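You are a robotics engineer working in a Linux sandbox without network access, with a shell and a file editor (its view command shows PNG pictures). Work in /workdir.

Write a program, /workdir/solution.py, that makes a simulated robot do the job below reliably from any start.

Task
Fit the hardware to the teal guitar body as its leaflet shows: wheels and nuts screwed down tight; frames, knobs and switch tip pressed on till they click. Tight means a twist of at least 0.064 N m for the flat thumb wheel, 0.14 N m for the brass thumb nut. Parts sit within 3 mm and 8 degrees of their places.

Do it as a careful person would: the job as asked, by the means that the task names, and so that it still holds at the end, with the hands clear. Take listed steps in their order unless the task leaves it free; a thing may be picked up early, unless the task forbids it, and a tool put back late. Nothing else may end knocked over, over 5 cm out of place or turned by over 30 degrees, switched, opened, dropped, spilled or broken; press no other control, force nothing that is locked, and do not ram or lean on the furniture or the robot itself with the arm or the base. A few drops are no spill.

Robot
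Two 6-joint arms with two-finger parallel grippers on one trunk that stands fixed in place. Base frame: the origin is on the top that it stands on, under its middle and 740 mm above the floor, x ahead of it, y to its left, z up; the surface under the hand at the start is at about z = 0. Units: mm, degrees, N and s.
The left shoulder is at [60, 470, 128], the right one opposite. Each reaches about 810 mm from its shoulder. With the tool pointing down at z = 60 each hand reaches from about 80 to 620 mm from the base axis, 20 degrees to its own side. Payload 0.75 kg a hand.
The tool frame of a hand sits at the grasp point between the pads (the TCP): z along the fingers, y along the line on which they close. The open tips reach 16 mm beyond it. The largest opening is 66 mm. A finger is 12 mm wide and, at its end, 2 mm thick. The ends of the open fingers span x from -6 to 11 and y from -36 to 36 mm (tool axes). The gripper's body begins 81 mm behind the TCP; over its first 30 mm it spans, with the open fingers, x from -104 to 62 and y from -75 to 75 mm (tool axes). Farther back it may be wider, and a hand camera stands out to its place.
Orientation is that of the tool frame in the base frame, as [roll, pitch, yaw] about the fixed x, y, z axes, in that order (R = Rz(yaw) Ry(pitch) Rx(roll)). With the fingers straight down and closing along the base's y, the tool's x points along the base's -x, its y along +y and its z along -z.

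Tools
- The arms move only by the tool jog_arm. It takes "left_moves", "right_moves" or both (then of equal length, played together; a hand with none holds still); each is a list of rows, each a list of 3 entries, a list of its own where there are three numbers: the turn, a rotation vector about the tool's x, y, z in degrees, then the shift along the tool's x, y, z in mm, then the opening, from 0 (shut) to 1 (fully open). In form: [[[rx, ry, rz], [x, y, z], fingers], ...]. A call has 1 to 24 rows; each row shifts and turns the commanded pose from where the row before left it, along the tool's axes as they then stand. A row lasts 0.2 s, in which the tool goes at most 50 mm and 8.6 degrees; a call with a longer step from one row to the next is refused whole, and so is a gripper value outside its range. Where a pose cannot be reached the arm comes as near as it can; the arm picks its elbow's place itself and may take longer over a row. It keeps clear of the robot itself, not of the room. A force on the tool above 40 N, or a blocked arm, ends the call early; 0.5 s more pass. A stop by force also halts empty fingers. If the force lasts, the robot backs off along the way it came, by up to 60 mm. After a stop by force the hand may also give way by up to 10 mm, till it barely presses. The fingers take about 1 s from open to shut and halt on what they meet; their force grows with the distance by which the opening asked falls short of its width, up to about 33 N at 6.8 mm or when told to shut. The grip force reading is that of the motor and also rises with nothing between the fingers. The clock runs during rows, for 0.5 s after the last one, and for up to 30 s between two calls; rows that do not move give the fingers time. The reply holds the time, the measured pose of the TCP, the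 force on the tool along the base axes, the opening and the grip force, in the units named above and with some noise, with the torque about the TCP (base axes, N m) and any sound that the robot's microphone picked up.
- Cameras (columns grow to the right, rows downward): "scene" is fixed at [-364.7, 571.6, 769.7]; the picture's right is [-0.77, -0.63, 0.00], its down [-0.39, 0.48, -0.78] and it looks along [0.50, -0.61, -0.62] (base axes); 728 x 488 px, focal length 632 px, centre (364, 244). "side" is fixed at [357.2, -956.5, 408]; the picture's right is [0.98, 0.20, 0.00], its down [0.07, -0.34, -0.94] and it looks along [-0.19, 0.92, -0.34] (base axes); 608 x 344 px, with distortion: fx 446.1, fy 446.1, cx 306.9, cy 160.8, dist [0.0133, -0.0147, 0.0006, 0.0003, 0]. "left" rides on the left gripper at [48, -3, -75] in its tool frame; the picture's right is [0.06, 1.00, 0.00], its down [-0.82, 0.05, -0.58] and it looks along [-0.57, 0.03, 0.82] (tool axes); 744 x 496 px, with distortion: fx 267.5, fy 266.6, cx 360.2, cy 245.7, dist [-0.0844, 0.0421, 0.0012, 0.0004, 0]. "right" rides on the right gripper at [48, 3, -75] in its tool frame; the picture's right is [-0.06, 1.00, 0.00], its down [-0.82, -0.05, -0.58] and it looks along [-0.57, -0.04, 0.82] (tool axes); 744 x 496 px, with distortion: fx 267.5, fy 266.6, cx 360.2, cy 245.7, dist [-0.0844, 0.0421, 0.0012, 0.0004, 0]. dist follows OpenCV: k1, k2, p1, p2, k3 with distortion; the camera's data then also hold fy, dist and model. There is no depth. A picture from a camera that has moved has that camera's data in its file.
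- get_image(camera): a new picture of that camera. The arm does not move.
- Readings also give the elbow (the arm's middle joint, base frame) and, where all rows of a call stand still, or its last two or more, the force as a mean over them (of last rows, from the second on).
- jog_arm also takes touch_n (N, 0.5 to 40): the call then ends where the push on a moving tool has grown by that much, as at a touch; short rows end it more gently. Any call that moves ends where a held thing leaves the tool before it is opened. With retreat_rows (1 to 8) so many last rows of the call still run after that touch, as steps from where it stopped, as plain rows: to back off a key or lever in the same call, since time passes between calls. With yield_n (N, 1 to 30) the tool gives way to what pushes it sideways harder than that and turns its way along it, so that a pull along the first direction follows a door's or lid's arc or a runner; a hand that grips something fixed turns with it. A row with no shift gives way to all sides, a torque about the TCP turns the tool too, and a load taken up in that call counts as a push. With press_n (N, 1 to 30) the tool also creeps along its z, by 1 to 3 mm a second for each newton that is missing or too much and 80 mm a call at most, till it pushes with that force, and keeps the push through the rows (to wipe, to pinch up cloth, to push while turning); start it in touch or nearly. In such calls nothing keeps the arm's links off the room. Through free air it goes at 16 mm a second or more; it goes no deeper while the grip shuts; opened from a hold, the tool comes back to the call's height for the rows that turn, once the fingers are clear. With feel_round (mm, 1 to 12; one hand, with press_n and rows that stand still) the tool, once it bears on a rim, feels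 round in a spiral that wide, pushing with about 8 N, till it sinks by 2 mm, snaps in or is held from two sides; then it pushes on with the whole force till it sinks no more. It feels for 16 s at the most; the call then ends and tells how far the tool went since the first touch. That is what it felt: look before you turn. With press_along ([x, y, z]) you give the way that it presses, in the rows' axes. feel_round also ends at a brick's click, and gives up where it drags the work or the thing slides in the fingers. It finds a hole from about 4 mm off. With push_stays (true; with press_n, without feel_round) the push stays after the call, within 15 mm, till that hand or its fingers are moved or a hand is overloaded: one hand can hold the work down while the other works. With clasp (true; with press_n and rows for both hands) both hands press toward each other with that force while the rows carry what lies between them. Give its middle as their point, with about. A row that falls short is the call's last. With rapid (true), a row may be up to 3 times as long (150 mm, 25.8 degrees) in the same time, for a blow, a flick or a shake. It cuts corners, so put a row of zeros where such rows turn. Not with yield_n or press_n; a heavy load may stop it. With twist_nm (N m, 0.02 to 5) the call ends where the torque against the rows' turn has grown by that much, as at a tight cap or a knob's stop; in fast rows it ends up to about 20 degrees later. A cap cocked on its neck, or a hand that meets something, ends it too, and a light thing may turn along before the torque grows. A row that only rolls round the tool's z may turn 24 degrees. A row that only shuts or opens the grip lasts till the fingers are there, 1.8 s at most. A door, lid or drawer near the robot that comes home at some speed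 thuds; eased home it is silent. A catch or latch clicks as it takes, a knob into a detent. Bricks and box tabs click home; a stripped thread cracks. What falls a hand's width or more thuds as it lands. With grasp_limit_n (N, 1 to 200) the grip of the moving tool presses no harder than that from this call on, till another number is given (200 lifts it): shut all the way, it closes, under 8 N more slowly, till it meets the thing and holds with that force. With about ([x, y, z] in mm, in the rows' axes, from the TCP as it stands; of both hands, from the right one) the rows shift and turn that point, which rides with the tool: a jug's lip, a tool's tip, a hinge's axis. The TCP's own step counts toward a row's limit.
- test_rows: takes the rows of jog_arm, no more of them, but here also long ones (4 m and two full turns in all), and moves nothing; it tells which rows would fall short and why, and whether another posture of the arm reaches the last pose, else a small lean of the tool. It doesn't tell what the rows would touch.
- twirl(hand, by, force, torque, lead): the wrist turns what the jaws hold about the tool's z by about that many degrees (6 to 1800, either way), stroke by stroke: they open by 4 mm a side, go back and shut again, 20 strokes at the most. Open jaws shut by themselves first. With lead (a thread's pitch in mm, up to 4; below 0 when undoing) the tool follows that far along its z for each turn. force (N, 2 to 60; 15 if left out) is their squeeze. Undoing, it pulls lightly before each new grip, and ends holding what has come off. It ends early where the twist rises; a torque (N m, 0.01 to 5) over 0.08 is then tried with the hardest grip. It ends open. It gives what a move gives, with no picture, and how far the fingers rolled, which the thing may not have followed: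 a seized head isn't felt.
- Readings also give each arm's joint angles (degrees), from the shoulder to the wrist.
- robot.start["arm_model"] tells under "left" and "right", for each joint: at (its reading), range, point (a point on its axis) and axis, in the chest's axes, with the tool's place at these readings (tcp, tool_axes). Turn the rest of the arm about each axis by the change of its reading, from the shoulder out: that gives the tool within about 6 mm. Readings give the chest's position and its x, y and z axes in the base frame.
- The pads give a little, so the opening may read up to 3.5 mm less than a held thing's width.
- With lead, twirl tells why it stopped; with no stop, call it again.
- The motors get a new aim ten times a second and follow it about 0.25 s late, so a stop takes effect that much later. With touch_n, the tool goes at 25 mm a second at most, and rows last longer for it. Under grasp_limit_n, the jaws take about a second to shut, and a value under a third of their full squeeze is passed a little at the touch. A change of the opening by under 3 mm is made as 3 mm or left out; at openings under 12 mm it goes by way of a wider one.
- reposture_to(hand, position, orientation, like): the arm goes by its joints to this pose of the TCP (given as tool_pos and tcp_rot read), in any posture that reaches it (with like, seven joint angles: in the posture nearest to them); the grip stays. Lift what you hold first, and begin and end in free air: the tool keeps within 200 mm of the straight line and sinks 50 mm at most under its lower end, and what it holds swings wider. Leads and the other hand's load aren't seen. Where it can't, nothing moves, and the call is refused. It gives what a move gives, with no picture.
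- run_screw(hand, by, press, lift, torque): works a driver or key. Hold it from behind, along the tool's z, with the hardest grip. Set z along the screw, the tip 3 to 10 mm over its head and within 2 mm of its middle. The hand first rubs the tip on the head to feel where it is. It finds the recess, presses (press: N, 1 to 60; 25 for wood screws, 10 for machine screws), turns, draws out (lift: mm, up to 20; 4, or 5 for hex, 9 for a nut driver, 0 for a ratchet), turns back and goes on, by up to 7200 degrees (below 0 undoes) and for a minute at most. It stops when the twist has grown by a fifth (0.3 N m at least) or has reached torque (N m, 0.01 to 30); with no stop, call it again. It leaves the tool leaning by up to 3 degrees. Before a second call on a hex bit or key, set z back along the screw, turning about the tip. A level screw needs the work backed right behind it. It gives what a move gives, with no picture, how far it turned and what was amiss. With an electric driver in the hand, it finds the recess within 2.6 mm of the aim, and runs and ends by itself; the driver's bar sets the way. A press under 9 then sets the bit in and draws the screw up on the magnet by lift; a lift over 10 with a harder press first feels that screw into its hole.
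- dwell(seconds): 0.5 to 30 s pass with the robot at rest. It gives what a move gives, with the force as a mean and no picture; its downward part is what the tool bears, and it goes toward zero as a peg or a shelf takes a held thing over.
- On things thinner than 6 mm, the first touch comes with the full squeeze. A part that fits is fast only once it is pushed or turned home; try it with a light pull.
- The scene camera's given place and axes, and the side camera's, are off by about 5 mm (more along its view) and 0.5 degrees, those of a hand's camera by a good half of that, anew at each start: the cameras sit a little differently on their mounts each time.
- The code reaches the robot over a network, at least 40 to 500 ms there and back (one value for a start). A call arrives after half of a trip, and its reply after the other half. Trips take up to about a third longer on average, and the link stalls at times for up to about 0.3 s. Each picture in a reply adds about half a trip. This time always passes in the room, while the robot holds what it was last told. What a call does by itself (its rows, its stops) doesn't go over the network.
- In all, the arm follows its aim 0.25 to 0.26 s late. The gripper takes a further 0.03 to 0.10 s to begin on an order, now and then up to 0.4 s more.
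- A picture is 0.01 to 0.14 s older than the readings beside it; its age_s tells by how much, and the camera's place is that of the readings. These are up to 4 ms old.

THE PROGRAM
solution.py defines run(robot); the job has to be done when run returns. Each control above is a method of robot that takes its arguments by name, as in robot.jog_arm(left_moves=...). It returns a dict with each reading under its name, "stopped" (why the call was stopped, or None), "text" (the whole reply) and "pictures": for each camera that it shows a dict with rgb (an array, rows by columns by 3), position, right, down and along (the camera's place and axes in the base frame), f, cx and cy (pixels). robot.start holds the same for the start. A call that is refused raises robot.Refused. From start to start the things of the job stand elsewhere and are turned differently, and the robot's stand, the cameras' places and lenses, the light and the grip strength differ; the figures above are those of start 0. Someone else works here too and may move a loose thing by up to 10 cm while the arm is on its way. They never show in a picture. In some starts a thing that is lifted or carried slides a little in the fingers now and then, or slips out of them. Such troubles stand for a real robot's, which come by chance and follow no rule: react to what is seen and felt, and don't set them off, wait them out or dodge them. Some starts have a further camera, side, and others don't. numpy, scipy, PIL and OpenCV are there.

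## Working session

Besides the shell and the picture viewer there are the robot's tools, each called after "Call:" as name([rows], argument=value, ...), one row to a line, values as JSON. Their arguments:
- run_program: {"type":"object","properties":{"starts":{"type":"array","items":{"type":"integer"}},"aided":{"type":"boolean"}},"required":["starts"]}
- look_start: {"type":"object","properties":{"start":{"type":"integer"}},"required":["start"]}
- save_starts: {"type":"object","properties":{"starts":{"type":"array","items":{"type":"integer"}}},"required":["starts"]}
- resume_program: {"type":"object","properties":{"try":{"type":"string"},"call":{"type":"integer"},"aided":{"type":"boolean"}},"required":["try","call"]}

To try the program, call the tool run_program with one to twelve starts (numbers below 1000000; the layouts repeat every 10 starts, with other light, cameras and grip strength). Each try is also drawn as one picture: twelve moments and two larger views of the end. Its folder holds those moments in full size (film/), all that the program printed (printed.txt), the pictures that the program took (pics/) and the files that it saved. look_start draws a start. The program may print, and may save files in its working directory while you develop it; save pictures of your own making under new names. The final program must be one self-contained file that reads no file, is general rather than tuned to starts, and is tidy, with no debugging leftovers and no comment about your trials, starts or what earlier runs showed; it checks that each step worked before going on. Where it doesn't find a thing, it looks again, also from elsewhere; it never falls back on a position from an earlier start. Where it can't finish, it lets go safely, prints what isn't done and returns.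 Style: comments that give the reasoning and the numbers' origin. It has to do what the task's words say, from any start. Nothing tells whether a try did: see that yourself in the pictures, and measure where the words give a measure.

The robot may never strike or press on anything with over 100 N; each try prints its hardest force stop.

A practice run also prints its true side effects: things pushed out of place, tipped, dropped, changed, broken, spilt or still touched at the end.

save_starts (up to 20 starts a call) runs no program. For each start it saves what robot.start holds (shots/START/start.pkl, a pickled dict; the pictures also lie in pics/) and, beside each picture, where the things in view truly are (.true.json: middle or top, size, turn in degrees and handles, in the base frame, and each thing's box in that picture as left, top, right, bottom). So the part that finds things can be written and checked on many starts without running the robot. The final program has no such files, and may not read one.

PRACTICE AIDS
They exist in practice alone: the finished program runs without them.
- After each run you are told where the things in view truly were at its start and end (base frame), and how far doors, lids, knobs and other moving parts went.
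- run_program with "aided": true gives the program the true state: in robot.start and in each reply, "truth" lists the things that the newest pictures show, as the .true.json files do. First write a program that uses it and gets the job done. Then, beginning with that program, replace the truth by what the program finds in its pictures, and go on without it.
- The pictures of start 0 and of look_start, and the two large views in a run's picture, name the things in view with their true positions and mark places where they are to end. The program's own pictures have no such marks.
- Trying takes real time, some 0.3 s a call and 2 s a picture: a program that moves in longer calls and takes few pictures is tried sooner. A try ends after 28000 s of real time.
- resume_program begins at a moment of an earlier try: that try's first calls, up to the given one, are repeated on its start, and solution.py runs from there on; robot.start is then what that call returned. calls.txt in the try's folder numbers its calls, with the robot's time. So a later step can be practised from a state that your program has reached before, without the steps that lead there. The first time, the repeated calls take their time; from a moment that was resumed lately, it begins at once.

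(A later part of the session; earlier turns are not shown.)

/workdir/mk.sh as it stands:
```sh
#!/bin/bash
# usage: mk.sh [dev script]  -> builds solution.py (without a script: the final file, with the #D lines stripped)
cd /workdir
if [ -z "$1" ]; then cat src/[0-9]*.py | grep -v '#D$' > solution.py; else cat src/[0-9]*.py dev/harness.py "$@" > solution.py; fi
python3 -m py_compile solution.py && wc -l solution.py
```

```bash
cd /workdir; cat src/6_plan.py
```

```text
# ---------------------------------------------------------------- room for the hand

def block(*ranges, step=20):
    axes = [np.linspace(a, b, int((b - a) / step) + 2) for a, b in ranges]
    return np.stack(np.meshgrid(*axes), -1).reshape(-1, 3)


# Behind the fingers (tool axes): their rail, the camera, the housing opposite it, the wrist.
HAND_POINTS = np.vstack([block((-45, 62), (-75, 75), (-111, -81)), block((36, 62), (-15, 15), (-81, -68)),
                         block((-104, -45), (-25, 25), (-111, -84)),
                         block((-125, -45), (-25, 25), (-160, -111), step=28),
                         block((-35, 35), (-35, 35), (-235, -111), step=40)])


def finger_points(opening):
    """The fingers are wedges that widen all round from a tip of 9 by 2 mm."""
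    return np.array([(x, side * (opening / 2 + y), 16.2 - s)
                     for s in (0, 4, 9, 15, 22, 30, 40, 52, 66, 82)
                     for x in np.linspace(-1 - 0.36 * s, 8 + 0.2 * s, 3)
                     for y in (0.1 * s, min(1.9 + 0.457 * s, 34)) for side in (-1, 1)])


def corner_points(shape):
    return np.vstack([rim[0] for solid in shape.solids for rim in (solid.top, solid.foot)])


def underside(kind, T):
    return apply(T, corner_points(kind.shape))[:, 2].min()


def middle(kind, T):
    return apply(T, (0, 0, kind.height / 2))


def columns(shape, T):
    """Height and plan outline of each of a shape's solids."""
    solids = [apply(T, np.vstack([solid.top[0], solid.foot[0]])) for solid in shape.solids]
    return [(p[:, 2].max(), cv2.convexHull(p[:, :2].astype(np.float32))[:, 0]) for p in solids]


class Terrain:
    """A height map of all that the hand has to stay above.

    Nothing on the bench overhangs, so from a pose that is clear the way straight up is too.
    """

    CELL, CORNER, SIZE = 2.0, np.array([-300, -900]), (600, 900)

    def __init__(self, columns):
        heights = np.zeros(self.SIZE, np.float32)
        for height, outline in sorted(columns, key=lambda column: column[0]):
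            cv2.fillPoly(heights, [self.cells(np.asarray(outline))[:, ::-1].copy()], float(height))
        # Things are grown by 2 mm for the fingers, which the camera guides, and by 10 mm for the rest.
        self.heights, self.near, self.wide = heights, self.grown(heights, 2), self.grown(heights, 10)

    def grown(self, heights, radius):
        n = 2 * int(radius / self.CELL) + 1
        return cv2.dilate(heights, cv2.getStructuringElement(cv2.MORPH_ELLIPSE, (n, n)))

    def cells(self, points):
        cells = np.round((points[..., :2] - self.CORNER) / self.CELL).astype(np.int32)
        return cells.clip(0, np.array(self.SIZE, np.int32) - 1)

    def at(self, heights, points):
        cells = self.cells(np.asarray(points))
        return heights[cells[..., 0], cells[..., 1]]

    def offers(self, floor):
        """A map of where there is something to lie on at this height, give or take 10 mm sideways."""
        return self.grown((np.abs(self.heights - floor) < 2.5).astype(np.uint8), 10) > 0

    def room(self, heights, poses, points):
        """For each of an array of poses, the least height of its points over a map."""
        rooms = []
        for some in np.array_split(poses, len(poses) // 500 + 1):
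            placed = points @ some[:, :3, :3].transpose(0, 2, 1) + some[:, None, :3, 3]
            rooms.append((placed[..., 2] - self.at(heights, placed)).min(1))
        return np.concatenate(rooms)


def raised(poses, heights):
    poses = poses.copy()
    poses[..., 2, 3] += heights
    return poses


def apart(tools, T):
    """The angle between each of an array of poses and T; infinite for those that are somewhere else."""
    traces = (tools[..., :3, :3] * T[:3, :3]).sum((-2, -1))
    near = norm(tools[..., :3, 3] - T[:3, 3], axis=-1) < 18
    return np.where(near, np.arccos(((traces - 1) / 2).clip(-1, 1)), np.inf)


def strain(arm, tools, rise=0):
    """How ill each of an array of poses suits the arm; infinite if it, or rise above it, is out of reach.

    Small steps are coarse with the elbow stretched or the wrist straight, and with the elbow
    folded the hand is close to the arm's own foot.
    """
    q = arm.angles(raised(tools, rise)) / DEG
    cost = ((55 - q[:, 2]).clip(0) / 22) ** 2 + ((35 - q[:, 4]).clip(0) / 15) ** 2
    cost += ((q[:, 2] - 135).clip(0) / 15) ** 2
    cost += (q[:, 5] / 400) ** 2 + ((np.abs(q[:, 0]) - 68).clip(0) / 6) ** 2
    reached = arm.reaches(tools, 3 * DEG) & arm.reaches(raised(tools, rise), 3 * DEG)
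    return np.where(reached, cost, np.inf)


def effort(arm, terrain, kind, tools, opening, rise):
    """The cost of working at each of an array of tool poses, and how far to stay above it.

    A slanting hand sees less well from where its camera is, and a crowded one may touch things.
    The fingertips keep 2.5 mm over what a part lies on, as they sink a little on shutting and
    would bear in its stead; a thin part leaves less room for that.
    """
    clearance = min(2.5, (kind.height - 2.5) / 2.6)
    cost, lift = np.full(len(tools), np.inf), np.zeros(len(tools))
    some = (tools[:, 2, 2] < -np.cos(58 * DEG)) & (np.abs(tools[:, 2, 1]) < np.sin(37 * DEG))
    cost[some] = strain(arm, tools[some], rise)
    some = np.isfinite(cost)
    T, fingers = tools[some], finger_points(opening)
    lift[some] = (clearance - terrain.room(terrain.near, T, fingers)).clip(0)
    crowding = (-1.5 - terrain.room(terrain.wide, T, fingers)).clip(0, 8)
    headroom = terrain.room(terrain.wide, T, HAND_POINTS) + lift[some]
    slant, roll = np.arccos((-T[:, 2, 2]).clip(-1, 1)) / DEG, np.arcsin(T[:, 2, 1]) / DEG
    cost[some] += ((slant / 25) ** 2 + (roll / 10) ** 2 + (-T[:, 2, 0]).clip(0)
                   + lift[some] / 10 + (lift[some] - MOST_LIFT).clip(0) ** 2 + crowding / 8
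                   + ((20 - headroom).clip(0) / 12) ** 2 + np.where(headroom < 6, np.inf, 0))
    return cost, lift


@lru_cache(None)
def grips(kind):
    """Tool poses in a part's axes: jaws across its width, at all slants about the closing line."""
    frames = [shift(z=kind.grip)] + [shift(z=kind.grip) @ turn(2, np.pi)] * (kind.spins == 1)
    if kind.shape is PICKUP:   # one that has fallen on its side is taken by its top and its underside
        frames += [shift(z=kind.height / 2) @ turn(1, side * np.pi / 2) for side in (-1, 1)]
    return np.array([frame @ turn(2, np.pi / 2) @ turn(1, pitch * DEG) @ DOWN @ shift(*-PAD)
                     for frame in frames for pitch in range(-180, 180, 5)])


# By how much the jaws are wider than a part: to take it, to let it go, and at the least.
OPEN_GAP, RELEASE_GAP, SHUT_GAP = 14, 9, 3
PICK_RISE = 40      # from this far above its grip the camera finds a part
HOVERS = (32, 18, 9)   # from these heights over its place the camera guides a held part
MOST_LIFT = 3.5     # any higher than its grip, the pads would hardly cover a part
# A part that lies at start is taken at the tool pose pick, with the jaws open to opening and a
# width of span between them.  purpose is "fit", "regrip" or "shove"; it is put down at goal.
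Transfer = namedtuple("Transfer", "cost arm start pick opening span goal purpose")


class Holds:
    """The ways to hold a part that lies at T: a row for each grip, a column for each of its spins."""

    def __init__(self, arm, terrain, kind, T, gap=OPEN_GAP, rise=PICK_RISE):
        self.kind, self.parts = kind, spun(kind, T)
        cost, lift = effort(arm, terrain, kind, self.tools.reshape(-1, 4, 4), kind.width + gap, rise)
        # The grip lies above a part's middle, so that upside down it leaves more to spare.
        cost[lift > MOST_LIFT + (T[2, 2] < -0.5) * (2 * kind.grip - kind.height)] = np.inf
        self.cost, self.lift = (a.reshape(-1, kind.spins).astype(np.float32) for a in (cost, lift))

    @property
    def tools(self):
        return self.parts[None] @ grips(self.kind)[:, None]


def transfer(kind, picks, places, purpose):
    """The best arm and grip, from each arm's holds where the part is and where it is to be."""
    totals = {arm: picks[arm].cost.min(1) + places[arm].cost.min(1) for arm in picks}
    arm = min(totals, key=lambda arm: totals[arm].min())
    here, there, grip = picks[arm], places[arm], totals[arm].argmin()
    i, j = here.cost[grip].argmin(), there.cost[grip].argmin()
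    pick = shift(z=max(here.lift[grip, i], there.lift[grip, j])) @ here.parts[i] @ grips(kind)[grip]
    return Transfer(totals[arm][grip], arm, here.parts[i], pick,
                    min(kind.width + OPEN_GAP, FULL_OPENING), kind.width, there.parts[j], purpose)


def spun(kind, T):
    """The pose T turned in every way that leaves the part the same."""
    return np.array([T @ turn(2, 2 * np.pi * i / kind.spins) for i in range(kind.spins)])


def resting(kind, tilt):
    """The pose of a part that is tilted so and set down with its middle over the origin."""
    T = tilt @ shift(z=-kind.height / 2)
    return shift(z=-underside(kind, T)) @ T


def lying(kind):
    """A round part on its side, or a pickup on its end: half way to being turned over."""
    return resting(kind, turn(0, np.pi / 2))


def free_spots(terrain, kind):
    """Poses on the bare bench in which a part may be put down for a new grip."""
    yaws = np.arange(0, 2 * np.pi / kind.spins, 30 * DEG)
    rests = [turn(2, yaw) for yaw in yaws]
    if kind.shape is PICKUP or (kind.spins == ROUND and kind.height > 5):
        rests += [turn(2, yaw) @ lying(kind) for yaw in np.arange(12) * 30 * DEG]
    spots = [shift(x + 330, y) @ rest for x, y in grid((180, 60), (420, 60)) for rest in rests]
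    rims = corner_points(kind.shape) * 1.2
    return [T for T in spots if not terrain.at(terrain.wide, apply(T, rims)).any()]


def onward_costs(stops, places):
    """The cost of the way to a part's place from each of many spots, by way of up to two others."""
    def by_grip(holds):
        return np.concatenate([each.cost.min(1) for each in holds.values()])

    costs, from_hand = np.array([by_grip(holds) for holds in stops]), by_grip(places)
    for _ in range(3):
        from_spot = (costs + from_hand).min(1)
        from_hand = np.minimum(from_hand, (costs + from_spot[:, None]).min(0) + DETOUR)
    return from_spot


def plan(arms, bench, part, step):
    """The next transfer of a part toward a step's place: straight there, or to a spot for a new grip."""
    kind, terrain, goal = part.kind, bench.terrain(without=part), bench.seat(step)

    def each(T, *options):
        return {arm: Holds(arm, terrain, kind, T, *options) for arm in arms}

    picks, places = each(part.pose), each(goal, SHUT_GAP, step.entry - step.seat + HOVERS[0])
    # The hand has to turn about a thread's axis, and a part twists out of a slanting grip when pressed.
    # So does a pickup that meets the rim of its cavity.
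    steepest = {"screw": 2, "press": 22, None: 32 if kind.shape is PICKUP else 90}[step.finish] * DEG
    for arm in arms:
        places[arm].cost[places[arm].tools[..., 2, 2] > -np.cos(steepest)] = np.inf
        picks[arm].cost[:] += bench.mistrust(picks[arm].tools)
        if kind is SWITCH_RING and RING_RACK in bench.racks and part.pose[2, 3] > BOARD + 4:
            # The ribs under the ring reach its rim, and jaws that caught them would lift the whole
            # rack.  They leave the most room for jaws that close across the rack.
            picks[arm].cost[:] += 30 * (picks[arm].tools[..., :3, 1] @ bench.racks[RING_RACK][:3, 0]) ** 2
    stops = None
    for _ in range(30):
        best = transfer(kind, picks, places, "fit")
        if best.cost > DETOUR + 1 and any(np.isfinite(here.cost).any() for here in picks.values()):
            stops = stops or [each(spot) for spot in free_spots(terrain, kind)]
            for holds, onward in zip(stops, onward_costs(stops, places)):
                first = transfer(kind, picks, holds, "regrip")
                if first.cost + DETOUR + onward < best.cost:
                    best = first._replace(cost=first.cost + DETOUR + onward)
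        if not np.isfinite(best.cost) or best.arm.allows(best.pick):
            return best
        here = picks[best.arm]
        here.cost[apart(here.tools, best.pick) < 12 * DEG] = np.inf   # the robot itself is in the way
    return best._replace(cost=np.inf)


def pinches(kind, T):
    """Rough grips on a part, askew or off its middle: their cost, tool poses, opening and span."""
    z = max(apply(T, (0, 0, kind.grip))[2], middle(kind, T)[2])
    pieces = [kind.shape] + [Shape([bar]) for bar in kind.shape.solids if kind is CREAM_FRAME]
    slants = np.array([turn(2, flip) @ turn(1, pitch * DEG) @ DOWN @ shift(*-PAD)
                       for flip in (0, np.pi) for pitch in range(-55, 56, 5)])
    # A slanting finger passes beside the part for longer than it is wide: from first to last.
    fingers = np.array([apply(slant, finger_points(0)) for slant in slants])
    low = fingers[..., 0] * (z + fingers[..., 2] < apply(T, corner_points(kind.shape))[:, 2].max() + 2)
    first, last = low.min(1, keepdims=True) - 2, low.max(1, keepdims=True) + 2
    for piece in pieces:
        rims = apply(T, corner_points(piece))
        centre, size, angle = cv2.minAreaRect(rims[:, :2].astype(np.float32))
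        for yaw, (length, span) in ((angle, size), (angle + 90, size[::-1])):
            # Jaws that shut askew turn the part square.
            for askew in np.array([0, -18, 18, -27, 27, -35, 35, -45, 45, -55, 55]) * DEG:
                for along in (0, -0.25, 0.25, -0.4, 0.4) if length > 40 else (0, -0.25, 0.25):
                    at = standing(*centre, z, yaw * DEG) @ shift(along * length) @ turn(2, askew)
                    x, y, _ = apply(inv(at), rims).T
                    widths = 2 * (np.abs(y) * ((x > first) & (x < last))).max(1)
                    openings = 3 * np.ceil((widths.clip(span) + RELEASE_GAP) / 3)
                    for opening in np.unique(openings[openings <= FULL_OPENING]):
                        yield 8 * askew ** 2 + 4 * abs(along), at @ slants[openings == opening], opening, span


def plan_shove(arms, bench, part):
    """For a part that no proper grip fits: pinch it and draw it across the bench to a better spot."""
    kind, terrain, start = part.kind, bench.terrain(without=part), part.pose
    options = []
    for price, tools, opening, span in pinches(kind, start):
        for arm in arms:
            cost, lift = effort(arm, terrain, kind, tools, opening, PICK_RISE)
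            picks, cost = raised(tools, lift), cost + price + bench.mistrust(tools)
            options += [Transfer(cost[i], arm, start, picks[i], opening, span, None, "shove")
                        for i in np.nonzero(np.isfinite(cost) & (lift < MOST_LIFT))[0]]
    rims, spots = corner_points(kind.shape), []
    for step in grid((140, 20), (140, 20), (0, 1)):
        way = np.array([shift(*s * step) @ start for s in np.linspace(0.15, 1, 18)])
        if (30 < norm(step) < 150 and terrain.room(terrain.near, way, rims).min() > -3
                and terrain.room(terrain.wide, way[-1:], rims)[0] > -3):
            ease = min(Holds(arm, terrain, kind, way[-1]).cost.min() for arm in arms)
            spots.append((min(ease, 60 - step[0] / 10) + norm(step) / 50, step))
    spots.sort(key=lambda spot: spot[0])
    for option in sorted(options, key=lambda option: option.cost)[:300:5]:
        for _, step in spots if option.arm.allows(option.pick) else []:
            way = np.array([shift(*s * step) @ option.pick for s in np.linspace(0, 1, 12)])
            cost, lift = effort(option.arm, terrain, kind, way, option.opening, PICK_RISE)
            if np.isfinite(cost).all() and lift.max() < MOST_LIFT and option.arm.allows(way[-1]):
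                return option._replace(goal=shift(*step) @ start)
    return None


DETOUR = 3.0                    # the cost of putting a part down and taking it up again
TRAVEL_HEIGHT = 90              # 20 mm over the tallest of the guitar's hardware
SIGHT = np.array([-0.33, 0, 0.944])   # tool axes; toward the part of the picture that the fingers leave free


def viewpoint(arm, terrain, point, distance, yaw, pitch=0.0):
    """A tool pose from which the camera sees the point, as near as may be to a yaw and pitch."""
    turns = grid((180 * DEG, 15 * DEG), (40 * DEG, 10 * DEG))
    tools = np.array([turn(2, yaw + a) @ turn(1, pitch + b) @ DOWN for a, b in turns])
    tools[:, :3, 3] = point - tools[:, :3, :3] @ (arm.mount[:3, 3] + distance * SIGHT)
    cost = strain(arm, tools) / 4 + ((turns / (40 * DEG, 20 * DEG)) ** 2).sum(1)
    room = terrain.room(terrain.wide, tools, np.vstack([HAND_POINTS, finger_points(arm.opening)]))
    cost[room < 25] = np.inf
    for i in np.argsort(cost)[:12]:
        if np.isfinite(cost[i]) and arm.allows(tools[i]):
            return tools[i]
    raise NoWay("the camera cannot get to see it")


def parking(arm):
    """Out of the other hand's way and clear of the work, near to where the hands start."""
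    return standing(300, 380 * np.sign(arm.shoulder[1]), 220) @ DOWN


def travel(arm, terrain, T, load=np.zeros((0, 3))):
    """Go up, swing over and come down at T.  load has the points of a held part, in tool axes."""
    points = np.vstack([HAND_POINTS, finger_points(arm.opening), load])
    margin = np.array([0, 2, 6, 2, 4, 0]) * DEG

    def overhead(P):
        lack = max(TRAVEL_HEIGHT - apply(P, points)[:, 2].min(), 0)
        options = raised(np.array([P] * 11), np.linspace(lack, 0, 11))
        return options[np.argmax(np.r_[arm.reaches(options[:-1], margin), True])]

    up, over = overhead(arm.tool), overhead(T)
    first, last, park = arm.inverse(np.array([up, over, parking(arm)]))
    midway = arm.forward((first + last) / 2)
    # Near the leaflet there may be no room for the hand to roll; at its parking place there is.
    aside = [arm.forward(np.r_[park[:5], q[5]]) for q in (first, last)]
    for stops in ([], [shift(z=40) @ midway], [shift(z=90) @ midway], [parking(arm)], aside):
        q = arm.inverse(np.array([up] + stops + [over]))
        way = np.array([arm.forward(p) for a, b in zip(q, q[1:]) for p in np.linspace(a, b, 30)])
        room = terrain.room(terrain.wide, way, points)
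        if room.min() > min(12, room[0] - 1, room[-1] - 1) and all(arm.reaches(P) for P in stops):
            arm.follow(arm.line(up, 30) + stops + [over] + arm.line(T, 30, over))
            return
    raise NoWay("the hand has no clear way")
```

```bash
cd /workdir; sed -n 283,318p src/8_job.py; grep -n "MAT_\|over_mat" src/*.py; ./mk.sh; awk 'length>110 {print FILENAME": "FNR": "length}' solution.py; grep -n "\.length\|length=" src/*.py
```

```text
        for grip, goals in options + [(seen, free), (seen, [shift(*T[:2, 3]) @ hanging for T in free])]:
            self.grip = grip
            goal = self.suiting(goals, PICK_RISE)
            if goal is not None:
                return goal
        raise Trouble("there is no place to put it down")

    def put_down(self, wanted=None):
        arm, kind, goal = self.arm, self.held, self.spot_for_held(wanted)
        tool = goal @ inv(self.grip)
        self.go(arm, shift(z=30) @ tool)
        corrected = goal @ inv(self.see_held([]).pose)
        if self.has_room(arm, corrected):
            tool = corrected
        for height in (20, 13, 6):
            arm.move(shift(z=height) @ tool)
        arm.lower(tool, 12)
        note('put down', fmt(goal), 'sunk %.1f' % -arm.miss(tool)[2], tool is corrected)   #D
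        self.bench.loose.append(Part(kind, shift(*arm.miss(tool)[:2]) @ goal))
        self.let_go()

    def let_go(self):
        arm = self.arm
        arm.relax()
        arm.set_fingers(max(arm.width + 1.5, self.span) + RELEASE_GAP)
        self.held = None
        arm.move(shift(z=35) @ arm.tool, 8)

    # -------- fitting

    def see_place(self, picture, step, seat, hiding, reach=0):
        """Where a picture shows the pose seat, which is in the body's axes."""
        body = self.body
        found = spot_body(picture, body, self.bench.fitted(np.eye(4)), hiding, reach)
        note('  body', fv(inv(body @ seat) @ found.pose @ seat), round(found.support, 2), found.count)   #D
        if found.support < 0.5:
src/3_models.py:8:MAT_MIDDLE, MAT_REACH = (0, 25), (175, 220)   # the dark mat under it, and half its size
src/7_find.py:358:    def over_mat(self, point):
src/7_find.py:359:        return np.all(np.abs(apply(inv(self.body), point)[:2] - MAT_MIDDLE) < MAT_REACH)
src/7_find.py:456:                    on_mat = kind in self.fallen and kind.shape is not PICKUP and self.over_mat(T[:3, 3])
2430 solution.py
solution.py: 2053: 112
```

```bash
cd /workdir; cat src/3_models.py; sed -n '/^class Bench/,$p' src/7_find.py
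```

```text
# ---------------------------------------------------------------- the guitar
# All sizes were measured from hand-camera pictures.  The body's frame has its origin on the
# top face in the middle of the bridge cavity, y toward the neck and x toward the switch side.

BODY_HEIGHT = 42.0
MAT_MIDDLE, MAT_REACH = (0, 25), (175, 220)   # the dark mat under it, and half its size
OUTLINE = [
    (-34.6, 185.3), (-36.2, 184.3), (-39, 177.2), (-43, 163.8), (-47, 156.2), (-54.8, 160.3),
    (-58.9, 168.2), (-63.6, 177.8), (-72.9, 189.7), (-100.9, 187.7), (-112.8, 175.1),
    (-117.9, 159.4), (-120.8, 138.4), (-117.4, 107.8), (-109.3, 86.2), (-105.9, 63),
    (-114.9, 36.9), (-129.1, 18.5), (-143.9, -7.4), (-152.2, -38.1), (-153.2, -61.2),
    (-152.1, -83.5), (-146.9, -116.1), (-131, -141.1), (-109.9, -157.2), (-83, -170.8),
    (-57.2, -169.1), (-42.7, -162.2), (-9.6, -146), (17.6, -144), (37.9, -150.5),
    (70.4, -164.4), (88.9, -170), (108.3, -165.6), (123.6, -151.7), (134.6, -139.8),
    (148.2, -112.5), (149.8, -88.4), (148.4, -63.8), (146.6, -34.9), (129.4, 16.6),
    (118.6, 32.6), (101.8, 60.8), (101.3, 89), (111.3, 110.2), (121, 130.7), (125.9, 161.9),
    (119.9, 192.9), (109.8, 214.8), (100.1, 222.8), (81.6, 224), (69.7, 214.5), (64.7, 201.1),
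    (62.2, 191.3), (56.2, 177.1), (53, 174.6), (44.2, 178.4), (36.8, 185.8), (34.6, 187.9)]
NECK_POCKET = [(27.3, 186), (27.3, 127.8), (-27.3, 127.8), (-27.3, 186)]
NECK_CAVITY, BRIDGE_CAVITY = (0, 86), (0, 0)
CAVITY_DEPTH = 17.7
BRIDGE_POSTS = [(-37, -46), (37, -46)]
TAIL_STUDS = [(-41, -94), (41, -94)]
POTS = [(-90, 10), (-110, -36), (-107, -85), (-83, -130)]   # from the neck to the tail
GUARD_PINS = [(-68, 70), (-74, 134)]
SWITCH = (90, 156)

Post = namedtuple("Post", "base_radius shoulder radius top")
BRIDGE_POST = Post(6.0, 4.5, 2.45, 23.2)
TAIL_STUD = Post(7.5, 3.6, 2.9, 24.4)
POT = Post(6.6, 2.5, 2.95, 12.2)
GUARD_PIN = Post(7.0, 7.5, 3.0, 13.3)
SWITCH_LEVER = Post(6.0, 7.5, 2.15, 18.6)


def body_outline(step):
    knots = np.r_[0, np.cumsum(norm(np.diff(OUTLINE, axis=0), axis=1))]
    curve, t = CubicSpline(knots, OUTLINE), np.arange(4, knots[-1] - 4, step)
    directions = curve(t, 1) / norm(curve(t, 1), axis=1)[:, None]
    return np.c_[curve(t), 0 * t], np.c_[directions, 0 * t]


def body_shape():
    marks = [body_outline(3.5), along_edges(NECK_POCKET, 0.0, 3.0, closed=False)]
    marks += [along_edges(rectangle(72, 40, at), 0.0, 3.0) for at in (NECK_CAVITY, BRIDGE_CAVITY)]
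    solids = []
    for post, places in ((BRIDGE_POST, BRIDGE_POSTS), (TAIL_STUD, TAIL_STUDS), (POT, POTS),
                         (GUARD_PIN, GUARD_PINS), (SWITCH_LEVER, [SWITCH])):
        for at in places:
            # A base's wall mirrors the lacquer, so only its top rim makes a sure edge.
            if post is POT:
                a = np.arange(6) * np.pi / 3
                corners = at + post.base_radius * np.c_[np.cos(a), np.sin(a)]
                solids.append(Prism(corners, 0, post.shoulder, edges="top"))
            else:
                solids.append(Cylinder(post.base_radius, 0, post.shoulder, at, edges="top"))
            solids.append(Cylinder(post.radius, post.shoulder, post.top - 0.6, at, edges="sides"))
    return Shape(solids, marks)


BODY = body_shape()


# ---------------------------------------------------------------- the parts
# A part's frame has its origin in the middle of its underside, z up and y along its length.

def washer_shape(radius, height, hole, edges="top foot sides"):
    return Shape([Cylinder(radius, 0, height, edges=edges)],
                 [along_circle(hole, height)], [along_circle(hole, 0)])


def plate_shape(corners, height, hole, holes, edges="top foot sides", marks=()):
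    return Shape([Prism(corners, 0, height, edges)],
                 [along_circle(hole, height, at) for at in holes] + list(marks),
                 [along_circle(hole, 0, at) for at in holes])


def frame_shape():
    outer, inner, height = (47.2, 90), (39.6, 71.6), 9
    bars = [Prism(rectangle(3.8, 90, (side * 21.7, 0)), 0, height, "") for side in (-1, 1)]
    bars += [Prism(rectangle(47.2, 9.2, (0, side * 40.4)), 0, height, "") for side in (-1, 1)]
    return Shape(bars, [along_edges(rectangle(*size), z)
                        for size in (outer, inner) for z in (0, height)])


POLES = Shape([Prism(rectangle(37.5, 69.6), 0, 34, "")],
              [along_circle(2.35, 34, (x, y)) for x in (-9, 9) for y in np.linspace(-25.4, 25.4, 6)])
PICKUP = Shape([Prism(rectangle(37.5, 69.6), 0, 34)], POLES.marks)
FRAME = frame_shape()
WHEEL = washer_shape(9.5, 6, 2.85)
NUT = washer_shape(9.5, 11.7, 3.2)
RING = washer_shape(17.4, 3, 6.45, "top")
BRIDGE = plate_shape(rectangle(13.7, 89.7), 11, 3.2, [(0, -37), (0, 37)])
TAILPIECE = plate_shape(rectangle(18.7, 103.7), 12, 3.7, [(0, -41), (0, 41)])
GUARD = plate_shape([(18.1, -50), (18.1, 50), (-10.9, 50), (-22.9, 35.7), (-13.1, -38), (-1.2, -50)],
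                    3, 3.7, [(5.1, -30), (-0.9, 34)], "top")
KNOB = Shape([Cylinder(12.6, 0, 13), Cylinder(11, 13, 15.7, edges="top")], [], [along_circle(3.3, 0)])
TIP = Shape([Cylinder(6.3, 0, 16.5, edges="foot sides"),
             Cone(6.3, 16.5, 21, edges="top sides", top_radius=3.55)], [], [along_circle(2.3, 0)])

# width lies between the jaws and grip is the pads' height over the underside.  spins counts the
# turns about z that leave a part the same; a round one is tried in 24.  colour is what tint()
# gives for it, clarity is the share of its edges that a close picture shows as a rule, and perch
# is its height over the board of its rack.
Kind = namedtuple("Kind", "name shape width length height grip spins colour clarity perch")
ROUND = 24
SILVER, BLACK, YELLOW = (0.4, 0.45), (-0.7, 0.45), (0.1, -0.6)
PICKGUARD = Kind("pickguard", GUARD, 36, 100, 3, 2, 1, SILVER, 0.95, 8)
BLACK_TAILPIECE = Kind("tailpiece", TAILPIECE, 18.7, 103.7, 12, 7.5, 2, BLACK, 0.85, 0)
SILVER_PICKUP = Kind("silver pickup", PICKUP, 37.5, 69.6, 34, 27, 2, SILVER, 0.7, 0)
BLACK_PICKUP = Kind("black pickup", PICKUP, 37.5, 69.6, 34, 27, 2, BLACK, 0.85, 0)
CREAM_FRAME = Kind("pickup frame", FRAME, 47.2, 90, 9, 8.5, 2, (-0.15, 0.05), 0.8, 0)
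SILVER_BRIDGE = Kind("bridge", BRIDGE, 13.7, 89.7, 14, 7.5, 2, SILVER, 0.85, 0)
SWITCH_RING = Kind("switch ring", RING, 34.8, 34.8, 3, 3, ROUND, BLACK, 0.75, 8)
BLACK_KNOB = Kind("black knob", KNOB, 25.2, 25.2, 15.7, 7.5, ROUND, BLACK, 0.72, 0)
GOLD_KNOB = Kind("gold knob", KNOB, 25.2, 25.2, 15.7, 7.5, ROUND, YELLOW, 0.72, 0)
THUMB_WHEEL = Kind("thumb wheel", WHEEL, 19, 19, 6, 4.5, ROUND, SILVER, 0.85, 6)
THUMB_NUT = Kind("thumb nut", NUT, 19, 19, 11.7, 7, ROUND, YELLOW, 0.9, 0)
SWITCH_TIP = Kind("switch tip", TIP, 12.6, 12.6, 21, 11, ROUND, (0.4, 0.25), 0.82, 0)
# Large things are sought first, as a small shape can match a piece of one.
KINDS = [PICKGUARD, BLACK_TAILPIECE, SILVER_PICKUP, BLACK_PICKUP, CREAM_FRAME, SILVER_BRIDGE,
         SWITCH_RING, BLACK_KNOB, GOLD_KNOB, THUMB_WHEEL, THUMB_NUT, SWITCH_TIP]

# A rack shows by its board.  That looks the same when turned round, so pegs are put at both ends.
BOARD = 6
WHEEL_RACK = Shape([Prism(rectangle(168, 105), 0, BOARD, "top")]
                   + [Cylinder(2.5, BOARD, 18, (x, y), "") for x in (-59, 0, 59) for y in (-27.5, 27.5)]
                   + [Cylinder(2.5, BOARD, 18, (x, 0), "") for x in (-57, 57)])
RING_RACK = Shape([Prism(rectangle(190, 52), 0, BOARD, "top"), Prism(rectangle(158, 16), BOARD, 13, "")])

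# The leaflet's card has its origin in the middle of its foot and x up its face.
CARD_WIDTH, CARD_LENGTH, CARD_SLOPE = 420, 304, 60 * DEG
CARD = Shape([Prism(rectangle(CARD_LENGTH, CARD_WIDTH, (CARD_LENGTH / 2, 0)), -1, 0, "top")])


# ---------------------------------------------------------------- the leaflet's steps
# Heights are of a part's underside over the body's top: entry where it first meets its post or
# cavity, rest where it stops without being pressed or turned, seat where it ends.

Step = namedtuple("Step", "kind at yaw entry rest seat finish")
ACROSS = np.pi / 2
STEPS = [
    Step(SILVER_PICKUP, NECK_CAVITY, ACROSS, 0, -CAVITY_DEPTH, -CAVITY_DEPTH, None),
    Step(BLACK_PICKUP, BRIDGE_CAVITY, ACROSS, 0, -CAVITY_DEPTH, -CAVITY_DEPTH, None),
    *[Step(CREAM_FRAME, at, ACROSS, 16.3, 1, 0, "press") for at in (NECK_CAVITY, BRIDGE_CAVITY)],
    *[Step(THUMB_WHEEL, at, 0, BRIDGE_POST.top, 7.5, 4.5, "screw") for at in BRIDGE_POSTS],
    Step(BLACK_TAILPIECE, (0, -94), ACROSS, TAIL_STUD.top, 3.6, 3.6, None),
    Step(SILVER_BRIDGE, (0, -46), ACROSS, BRIDGE_POST.top, 10.3, 10.3, None),
    *[Step(THUMB_NUT, at, 0, TAIL_STUD.top, 21.6, 15.6, "screw") for at in TAIL_STUDS],
    Step(SWITCH_RING, SWITCH, 0, SWITCH_LEVER.shoulder, 0, 0, None),
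    Step(PICKGUARD, (-73.1, 100), 0, GUARD_PIN.top, 7.5, 7.5, None),
    Step(SWITCH_TIP, SWITCH, 0, SWITCH_LEVER.top, 8.3, 7.5, "press"),
    *[Step(BLACK_KNOB, at, 0, POT.top, 3.3, 2.5, "press") for at in POTS[2:]],
    *[Step(GOLD_KNOB, at, 0, POT.top, 3.3, 2.5, "press") for at in POTS[:2]]]
class Bench:
    """What is known to be where."""

    def __init__(self, arms, body):
        self.body, self.loose, self.done, self.racks = body, [], [], {}
        self.doubted = []     # the parts that seemed to be somewhere from afar, but not from close by
        self.missed = []      # the tool poses from which the hand failed to see or to take a part
        self.fallen = {}      # the kinds of which one has gone missing, and the greatest height of that
        # Till the leaflet has been found, all the bench behind the guitar is left alone.
        self.card, self.card_margin = standing(*apply(body, (175, 60, 0))[:2], 0), 90
        angles = (np.arange(8) + 0.5) * np.pi / 4
        octagon = 110 * np.c_[np.cos(angles), np.sin(angles)]
        # The robot's trunk and the arms' feet, and the other jobs that lie left and right of this one.
        self.fixtures = [(75, disc(48, (0, 0))), (500, disc(30, (-15, 0))),
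                         (40, rectangle(1000, 400, (300, 675))), (300, rectangle(300, 400, (660, 700))),
                         (100, rectangle(1000, 300, (300, -750)))]
        for arm in arms:
            self.fixtures += [(14, octagon + arm.shoulder[:2]), (300, disc(66, arm.shoulder[:2]))]

    def seat(self, step, body=None):
        return (self.body if body is None else body) @ standing(*step.at, step.seat, step.yaw)

    def fitted(self, body=None, without=None):
        return [(step.kind.shape, self.seat(step, body)) for step in self.done if step is not without]

    def spare(self, kind):
        return [part for part in self.loose if part.kind is kind]

    def doubts(self, kind, T):
        return sum(part.kind is kind and norm(middle(kind, T) - middle(kind, part.pose)) < 10
                   for part in self.doubted)

    def mistrust(self, tools):
        """A cost for each of an array of tool poses, so that a failed grip is next tried from elsewhere."""
        return 5.0 * sum((1 - apart(tools, T) / (40 * DEG)).clip(0) for T in self.missed)

    def over_mat(self, point):
        return np.all(np.abs(apply(inv(self.body), point)[:2] - MAT_MIDDLE) < MAT_REACH)

    def slab(self):
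        return BODY_HEIGHT, apply(self.body, body_outline(6)[0])[:, :2]

    def terrain(self, without=None, racks=True):
        things = [(BODY, self.body)] + self.fitted()
        things += [(part.kind.shape, part.pose) for part in self.loose if part is not without]
        things += [(rack if racks else Shape(rack.solids[:1]), T) for rack, T in self.racks.items()]
        found = [column for thing in things for column in columns(*thing)]
        found.append(self.slab())
        # The leaflet leans back as a staircase; the wall stands 400 mm behind the body's origin.
        for depth in range(0, 160, 10):
            strip = rectangle(200 - depth, CARD_WIDTH + 2 * self.card_margin, (100 + depth / 2, 0))
            outline = apply(self.card, np.c_[strip, np.zeros(4)])[:, :2]
            found.append(((depth + 15) * np.tan(CARD_SLOPE), outline))
        found.append((500, rectangle(400, 1800, (self.body[0, 3] + 600, 0))))
        return Terrain(self.fixtures + found)

    def find_card(self, pictures):
        starts = [self.card @ turn(2, yaw * DEG) @ turn(1, -CARD_SLOPE) for yaw in np.arange(-9, 10, 1.5)]
        best = max((fit(pictures, CARD, T, (20, 20, 2, 0.003, 0.003, 0.1), (), (8, 5, 3, 2), shift(*T[:3, 3]))
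                    for T in search(pictures, CARD, starts, grid((75, 3), (120, 3), (0, 1)), blur=2.5)),
                   key=lambda f: f.support)
        if best.support > 0.35:
            self.card, self.card_margin = standing(*best.pose[:2, 3], 0, heading(best.pose)), 10

    def floors(self, part):
        """The heights at which a part may lie: at a rack it may be beside it, on its board or perched."""
        floor, terrain = underside(part.kind, part.pose), self.terrain(without=part, racks=False)
        rims = apply(part.pose, corner_points(part.kind.shape))
        heights = [z for z in {0, BOARD, BOARD + part.kind.perch}
                   if terrain.at(terrain.offers(min(z, BOARD)), rims).any() and abs(z - floor) < 9]
        return heights or [floor]

    def missing(self, kind):
        return sum(step.kind is kind and step not in self.done for step in STEPS) - len(self.spare(kind))

    def find_parts(self, pictures, last_resort=False):
        """Find the racks in the pictures, and add the missing parts that they show to the loose ones."""
        if not pictures:
            return
        for part in list(self.loose):
            # One that someone has moved, or that a finger has pushed aside, is found anew.
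            _, support, fits = appraise(pictures, part.kind.shape, part.pose)
            if len(fits) > 2 and support < 0.55 * part.kind.clarity:
                note('   gone', part.kind.name, fmt(part.pose), round(support / part.kind.clarity, 2))   #D
                self.loose.remove(part)
        mosaic = Mosaic(pictures)
        for rack in (WHEEL_RACK, RING_RACK):
            self.find_rack(rack, mosaic)
        # From afar a true part mostly has three quarters of its clarity or more, other things about 0.6.
        # As a last resort those get a close look too.
        for odd, least in [(False, 0.68), (True, 0.68)] + [(False, 0.58)] * last_resort:
            for kind in KINDS:
                if self.missing(kind) > 0:
                    self.find_kind(kind, mosaic, odd, least)

    def find_rack(self, rack, mosaic):
        terrain = self.terrain(racks=False)
        for T in mosaic.matches(rack, np.eye(4), np.pi, lambda at: terrain.at(terrain.heights, at) < 25, 2):
            T, support, _ = appraise(mosaic.pictures, rack, T)
            note('   rack', fmt(T), round(support, 2), len(_))   #D
            clear = np.median(terrain.at(terrain.near, apply(T, rack.solids[0].top[0]))) < 10
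            if clear and support > (0.75 if rack in self.racks else 0.62):
                self.racks[rack] = standing(*T[:2, 3], 0, heading(T))
                return

    def known(self):
        """A height map of the posts and the known parts, grown by 5 mm: no other part can be in them."""
        things = [(BODY, self.body)] + self.fitted() + [(part.kind.shape, part.pose) for part in self.loose]
        parts = Terrain([column for thing in things for column in columns(*thing)])
        return parts.grown(parts.heights, 5)

    def find_kind(self, kind, mosaic, odd, least):
        terrain, known, found = self.terrain(racks=False), self.known(), []
        bare = Terrain([self.slab()] + [columns(rack, T)[0] for rack, T in self.racks.items()])
        for rest, period, floor in rests(kind, odd, self.fallen.get(kind, 0)):
            allowed = (bare if floor in (BOARD, BODY_HEIGHT) else terrain).offers(floor)
            grounds = [floor]   # what may be under it
            if floor == BOARD and (len(self.racks) < 2 or underside(kind, rest) < 1):
                grounds.append(0)   # it is on a rack that has not been found, or half on one
            if floor == BOARD and len(self.racks) < 2:
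                allowed |= terrain.offers(0)
            # A part may lie on something as flat as the switch ring; what stands on a pot is a fitted knob.
            allowed &= known < floor + (3.5 if floor <= BODY_HEIGHT else 1.5)
            count = 14 if kind is SWITCH_TIP and not odd else 6   # the tip has few edges to stand out by
            poses = mosaic.matches(kind.shape, rest, period, lambda at: terrain.at(allowed, at), count)
            if kind.shape is PICKUP and odd:
                poses = [faces(mosaic.pictures, kind, T) for T in poses]
            elif kind is not SWITCH_TIP and lean(rest) > 45 * DEG:
                poses = [P for T in poses for P in headings(mosaic.pictures, kind, T)]
            for T in poses:
                T, support, fits = appraise(mosaic.pictures, kind.shape, T)
                merit = support / kind.clarity - 0.2 * max(self.doubts(kind, T) - 1, 0)
                if merit > least:
                    # Colours are judged against the wood, which a part that fell on the mat is far from.
                    on_mat = kind in self.fallen and kind.shape is not PICKUP and self.over_mat(T[:3, 3])
                    gap = 1.5 * teal_share(kind, fits) if on_mat else colour_gap(kind, fits)
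                    # At a wrong height the pictures disagree about where it is.
                    scatter = norm(np.std([middle(kind, f.pose) for _, f in fits], 0))
                    # At a rack's edge both heights fit, and the rack's outline has to decide.
                    under = bare.at(bare.heights, apply(T, corner_points(kind.shape)))
                    merit -= 0.15 * (floor <= BOARD and BOARD * (np.mean(under > 0) > 0.3) not in grounds)
                    note('   cand', kind.name, fmt(T), round(merit, 2), round(gap, 2), round(scatter, 1), len(fits))   #D
                    found += [(merit - gap / 2 - scatter / 20, T)] if gap < 0.55 else []
        for _, T in sorted(found, key=lambda f: -f[0]):
            rims = apply(T, corner_points(kind.shape))
            # A frame's edges can pass for those of a pickup that lies across it.
            core = rims.mean(0) + (rims - rims.mean(0)) * (0.5 if kind.shape is PICKUP else 0)
            at_rims, at_core = terrain.at(known, [rims, core]) > rims[:, 2].min() + 4.5
            if self.missing(kind) > 0 and at_rims.mean() < 0.5 and not at_core.any():
                self.loose.append(Part(kind, T))
                known = self.known()
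```

```bash
cd /workdir; sed -n 2053p solution.py; ls runs | tail -12; grep -n "shove\|plan\|TROUBLE" runs/034_start148/notes.txt | cut -c1-220 | head -60; python3 - <<'E'
import json,glob
f=sorted(glob.glob('shots/*/pics/*scene*.true.json')+glob.glob('shots/*/*scene*.true.json'))
print(len(f), f[:2])
d=json.load(open(f[0]))
print(type(d))
for t in (d if isinstance(d,list) else d.get('things',d)):
    print(str(t)[:200])
E
```

```text
            if turned > 12 * DEG or not (self.has_room(arm, part.pose @ hold) and arm.allows(part.pose @ hold)):
033_start148
033_start149
033_start150
033_start151
033_start152
033_start153
034_start148
034_start149
034_start150
034_start151
034_start154
034_start157
44:[132] plan silver pickup left 8.9 (97.1 88.9 -1.3|-0.2 0.1 52.0) tool (100.7 86.3 37.4|0.2 -34.8 141.9) regrip (450.0 240.0 0.0|0.0 0.0 -150.0)
52:[153] plan silver pickup left 0.7 (141.0 135.8 -1.2|0.1 0.4 51.6) tool (145.2 132.8 37.3|-0.4 10.1 -38.5) fit 
58:[173] TROUBLE dropped
67:[194] plan silver pickup left 1.9 (117.2 93.1 33.4|-179.7 -0.7 -135.5) tool (123.3 89.6 26.8|-0.0 20.0 -27.5) shove (157.2 113.1 33.4|-179.7 -0.7 -135.5)
72:[206] shoved [-8.74 -0.9   0.22] [-3.8 -3.1  2. ] 33.6
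79:[226] plan silver pickup left 0.4 (157.9 130.4 16.7|56.6 -89.7 1.2) tool (153.2 113.4 28.3|-0.0 10.0 -32.2) shove (197.9 150.4 16.7|56.6 -89.7 1.2)
84:[237] shoved [-37.19 -13.1    3.25] [-15.5  -9.    6.8] 33.3
91:[257] plan silver pickup left 0.4 (159.8 139.6 16.1|38.4 -89.7 13.4) tool (153.2 123.1 27.7|-0.0 10.0 -38.2) shove (199.8 159.6 16.1|38.4 -89.7 13.4)
96:[271] shoved [-37.73 -13.27   3.24] [-16.   -7.4   7.8] 33.3
103:[291] plan silver pickup left 0.4 (162.4 149.3 15.9|20.8 -89.5 24.8) tool (154.1 133.6 27.6|0.0 10.0 -44.4) shove (202.4 169.3 15.9|20.8 -89.5 24.8)
108:[302] shoved [-37.83 -13.98   1.64] [-19.3  -7.2   7.4] 33.3
115:[322] plan silver pickup left 0.4 (165.8 155.8 16.2|30.5 -89.5 8.2) tool (155.7 141.2 27.9|0.0 10.0 -51.3) shove (165.8 195.8 16.2|30.5 -89.5 8.2)
120:[335] shoved [ 0.03 -1.22  0.22] [ 0.4 -4.   8.8] 33.3
131:[355] plan silver pickup left 0.1 (165.7 195.9 16.2|15.2 -89.5 23.3) tool (154.9 182.2 28.4|0.0 5.0 -51.5) shove (205.7 195.9 16.2|15.2 -89.5 23.3)
136:[366] shoved [-38.11   2.11  -0.32] [-25.9  10.   16.5] 33.3
145:[386] plan silver pickup left 0.1 (168.5 199.5 17.1|2.2 -89.6 34.6) tool (157.3 186.1 29.2|-0.0 5.0 -53.2) shove (208.5 199.5 17.1|2.2 -89.6 34.6)
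150:[398] shoved [-37.79   2.96   0.2 ] [-25.7   8.8  16.4] 33.3
159:[417] plan silver pickup left 21.7 (169.4 205.1 17.4|-72.7 -89.9 105.6) tool (158.1 191.2 28.7|0.0 -39.9 122.9) regrip (458.5 225.3 34.8|-90.0 -0.0 30.0)
171:[447] plan silver pickup left 10.3 (459.7 225.2 34.8|-90.0 -0.0 30.0) tool (443.0 254.3 45.5|0.0 -45.0 -60.0) regrip (270.0 360.0 0.0|0.0 0.0 -150.0)
182:[474] plan silver pickup left 0.0 (268.7 359.4 0.0|0.0 0.0 -150.0) tool (270.2 356.8 39.2|-0.0 -0.0 -60.0) fit 
204:[511] plan black pickup left 1.6 (97.8 297.9 -0.8|-0.2 0.2 13.2) tool (101.0 292.8 37.2|0.0 15.0 -58.8) shove (137.8 277.9 -0.8|-0.2 0.2 13.2)
209:[523] shoved [-1.44 -0.38  0.91] [-1.3  1.4  0.5] 37.8
216:[542] plan black pickup left 2.2 (134.9 277.4 -0.6|-0.0 0.3 26.8) tool (138.2 271.2 36.9|-0.3 20.0 -63.3) fit 
222:[561] TROUBLE dropped
230:[581] plan black pickup left 2.2 (121.1 259.4 -0.7|0.1 0.2 35.1) tool (125.3 253.7 36.7|-0.2 20.1 -54.9) fit 
20 ['shots/0/pics/000_scene.true.json', 'shots/1/pics/000_scene.true.json']
<class 'dict'>
{'name': 'silver pickup', 'centre': [85.0, 195.0, 17.0], 'size': [38.0, 70.0, 34.0], 'yaw': 68.0, 'tilt': 0, 'foot_top_z': [0.0, 34.0], 'box': [273, 367, 317, 424]}
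{'name': 'black pickup', 'centre': [299.0, 231.0, 17.0], 'size': [38.0, 70.0, 34.0], 'yaw': -29.0, 'tilt': 0, 'foot_top_z': [0.0, 34.0], 'box': [158, 320, 210, 362]}
{'name': 'silver bridge', 'centre': [535.0, -346.0, 7.0], 'size': [14.0, 90.0, 14.0], 'yaw': 93.0, 'tilt': 0, 'foot_top_z': [0.0, 14.0], 'box': [304, 146, 337, 164]}
{'name': 'black tailpiece', 'centre': [77.0, -309.0, 6.0], 'size': [19.0, 104.0, 12.0], 'yaw': -106.0, 'tilt': 0, 'foot_top_z': [0.0, 12.0], 'box': [476, 233, 503, 256]}
{'name': 'black switch ring', 'centre': [432.0, 236.0, 16.0], 'size': [35.0, 35.0, 3.0], 'yaw': -91.0, 'tilt': 0, 'foot_top_z': [14.0, 17.0], 'box': [122, 298, 143, 314]}
{'name': 'white pickguard', 'centre': [432.0, 341.0, 16.0], 'size': [100.0, 41.0, 3.0], 'yaw': -91.0, 'tilt': 0, 'foot_top_z': [14.0, 17.0], 'box': [84, 318, 104, 342]}
{'name': 'cream pickup frame', 'centre': [195.0, 278.0, 5.0], 'size': [47.0, 90.0, 9.0], 'yaw': -61.0, 'tilt': 0, 'foot_top_z': [0.0, 9.0], 'box': [169, 379, 238, 417]}
{'name': 'cream pickup frame', 'centre': [315.0, 328.0, 5.0], 'size': [47.0, 90.0, 9.0], 'yaw': -68.0, 'tilt': 0, 'foot_top_z': [0.0, 9.0], 'box': [100, 358, 162, 398]}
{'name': 'flat thumb wheel', 'centre': [363.0, -298.0, 15.0], 'size': [19.0, 19.0, 6.0], 'yaw': -94.0, 'tilt': 0, 'foot_top_z': [12.0, 18.0], 'box': [359, 182, 368, 189]}
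{'name': 'brass thumb nut', 'centre': [266.0, -422.0, 6.0], 'size': [19.0, 19.0, 12.0], 'yaw': -98.0, 'tilt': 0, 'foot_top_z': [0.0, 12.0], 'box': [428, 176, 438, 185]}
{'name': 'flat thumb wheel', 'centre': [418.0, -302.0, 15.0], 'size': [19.0, 19.0, 6.0], 'yaw': -94.0, 'tilt': 0, 'foot_top_z': [12.0, 18.0], 'box': [341, 173, 350, 180]}
{'name': 'brass thumb nut', 'centre': [332.0, -426.0, 12.0], 'size': [19.0, 19.0, 12.0], 'yaw': 137.0, 'tilt': 0, 'foot_top_z': [6.0, 18.0], 'box': [405, 163, 414, 172]}
{'name': 'gold guitar knob', 'centre': [191.0, -454.0, 8.0], 'size': [25.0, 25.0, 16.0], 'yaw': -104.0, 'tilt': 0, 'foot_top_z': [0.0, 16.0], 'box': [464, 179, 476, 191]}
{'name': 'gold guitar knob', 'centre': [245.0, -258.0, 8.0], 'size': [25.0, 25.0, 16.0], 'yaw': -179.0, 'tilt': 0, 'foot_top_z': [0.0, 16.0], 'box': [389, 211, 402, 224]}
{'name': 'black guitar knob', 'centre': [138.0, -103.0, 8.0], 'size': [25.0, 25.0, 16.0], 'yaw': 57.0, 'tilt': 0, 'foot_top_z': [0.0, 16.0], 'box': [383, 272, 397, 287]}
{'name': 'black guitar knob', 'centre': [520.0, -270.0, 8.0], 'size': [25.0, 25.0, 16.0], 'yaw': 73.0, 'tilt': 0, 'foot_top_z': [0.0, 16.0], 'box': [296, 164, 308, 175]}
```

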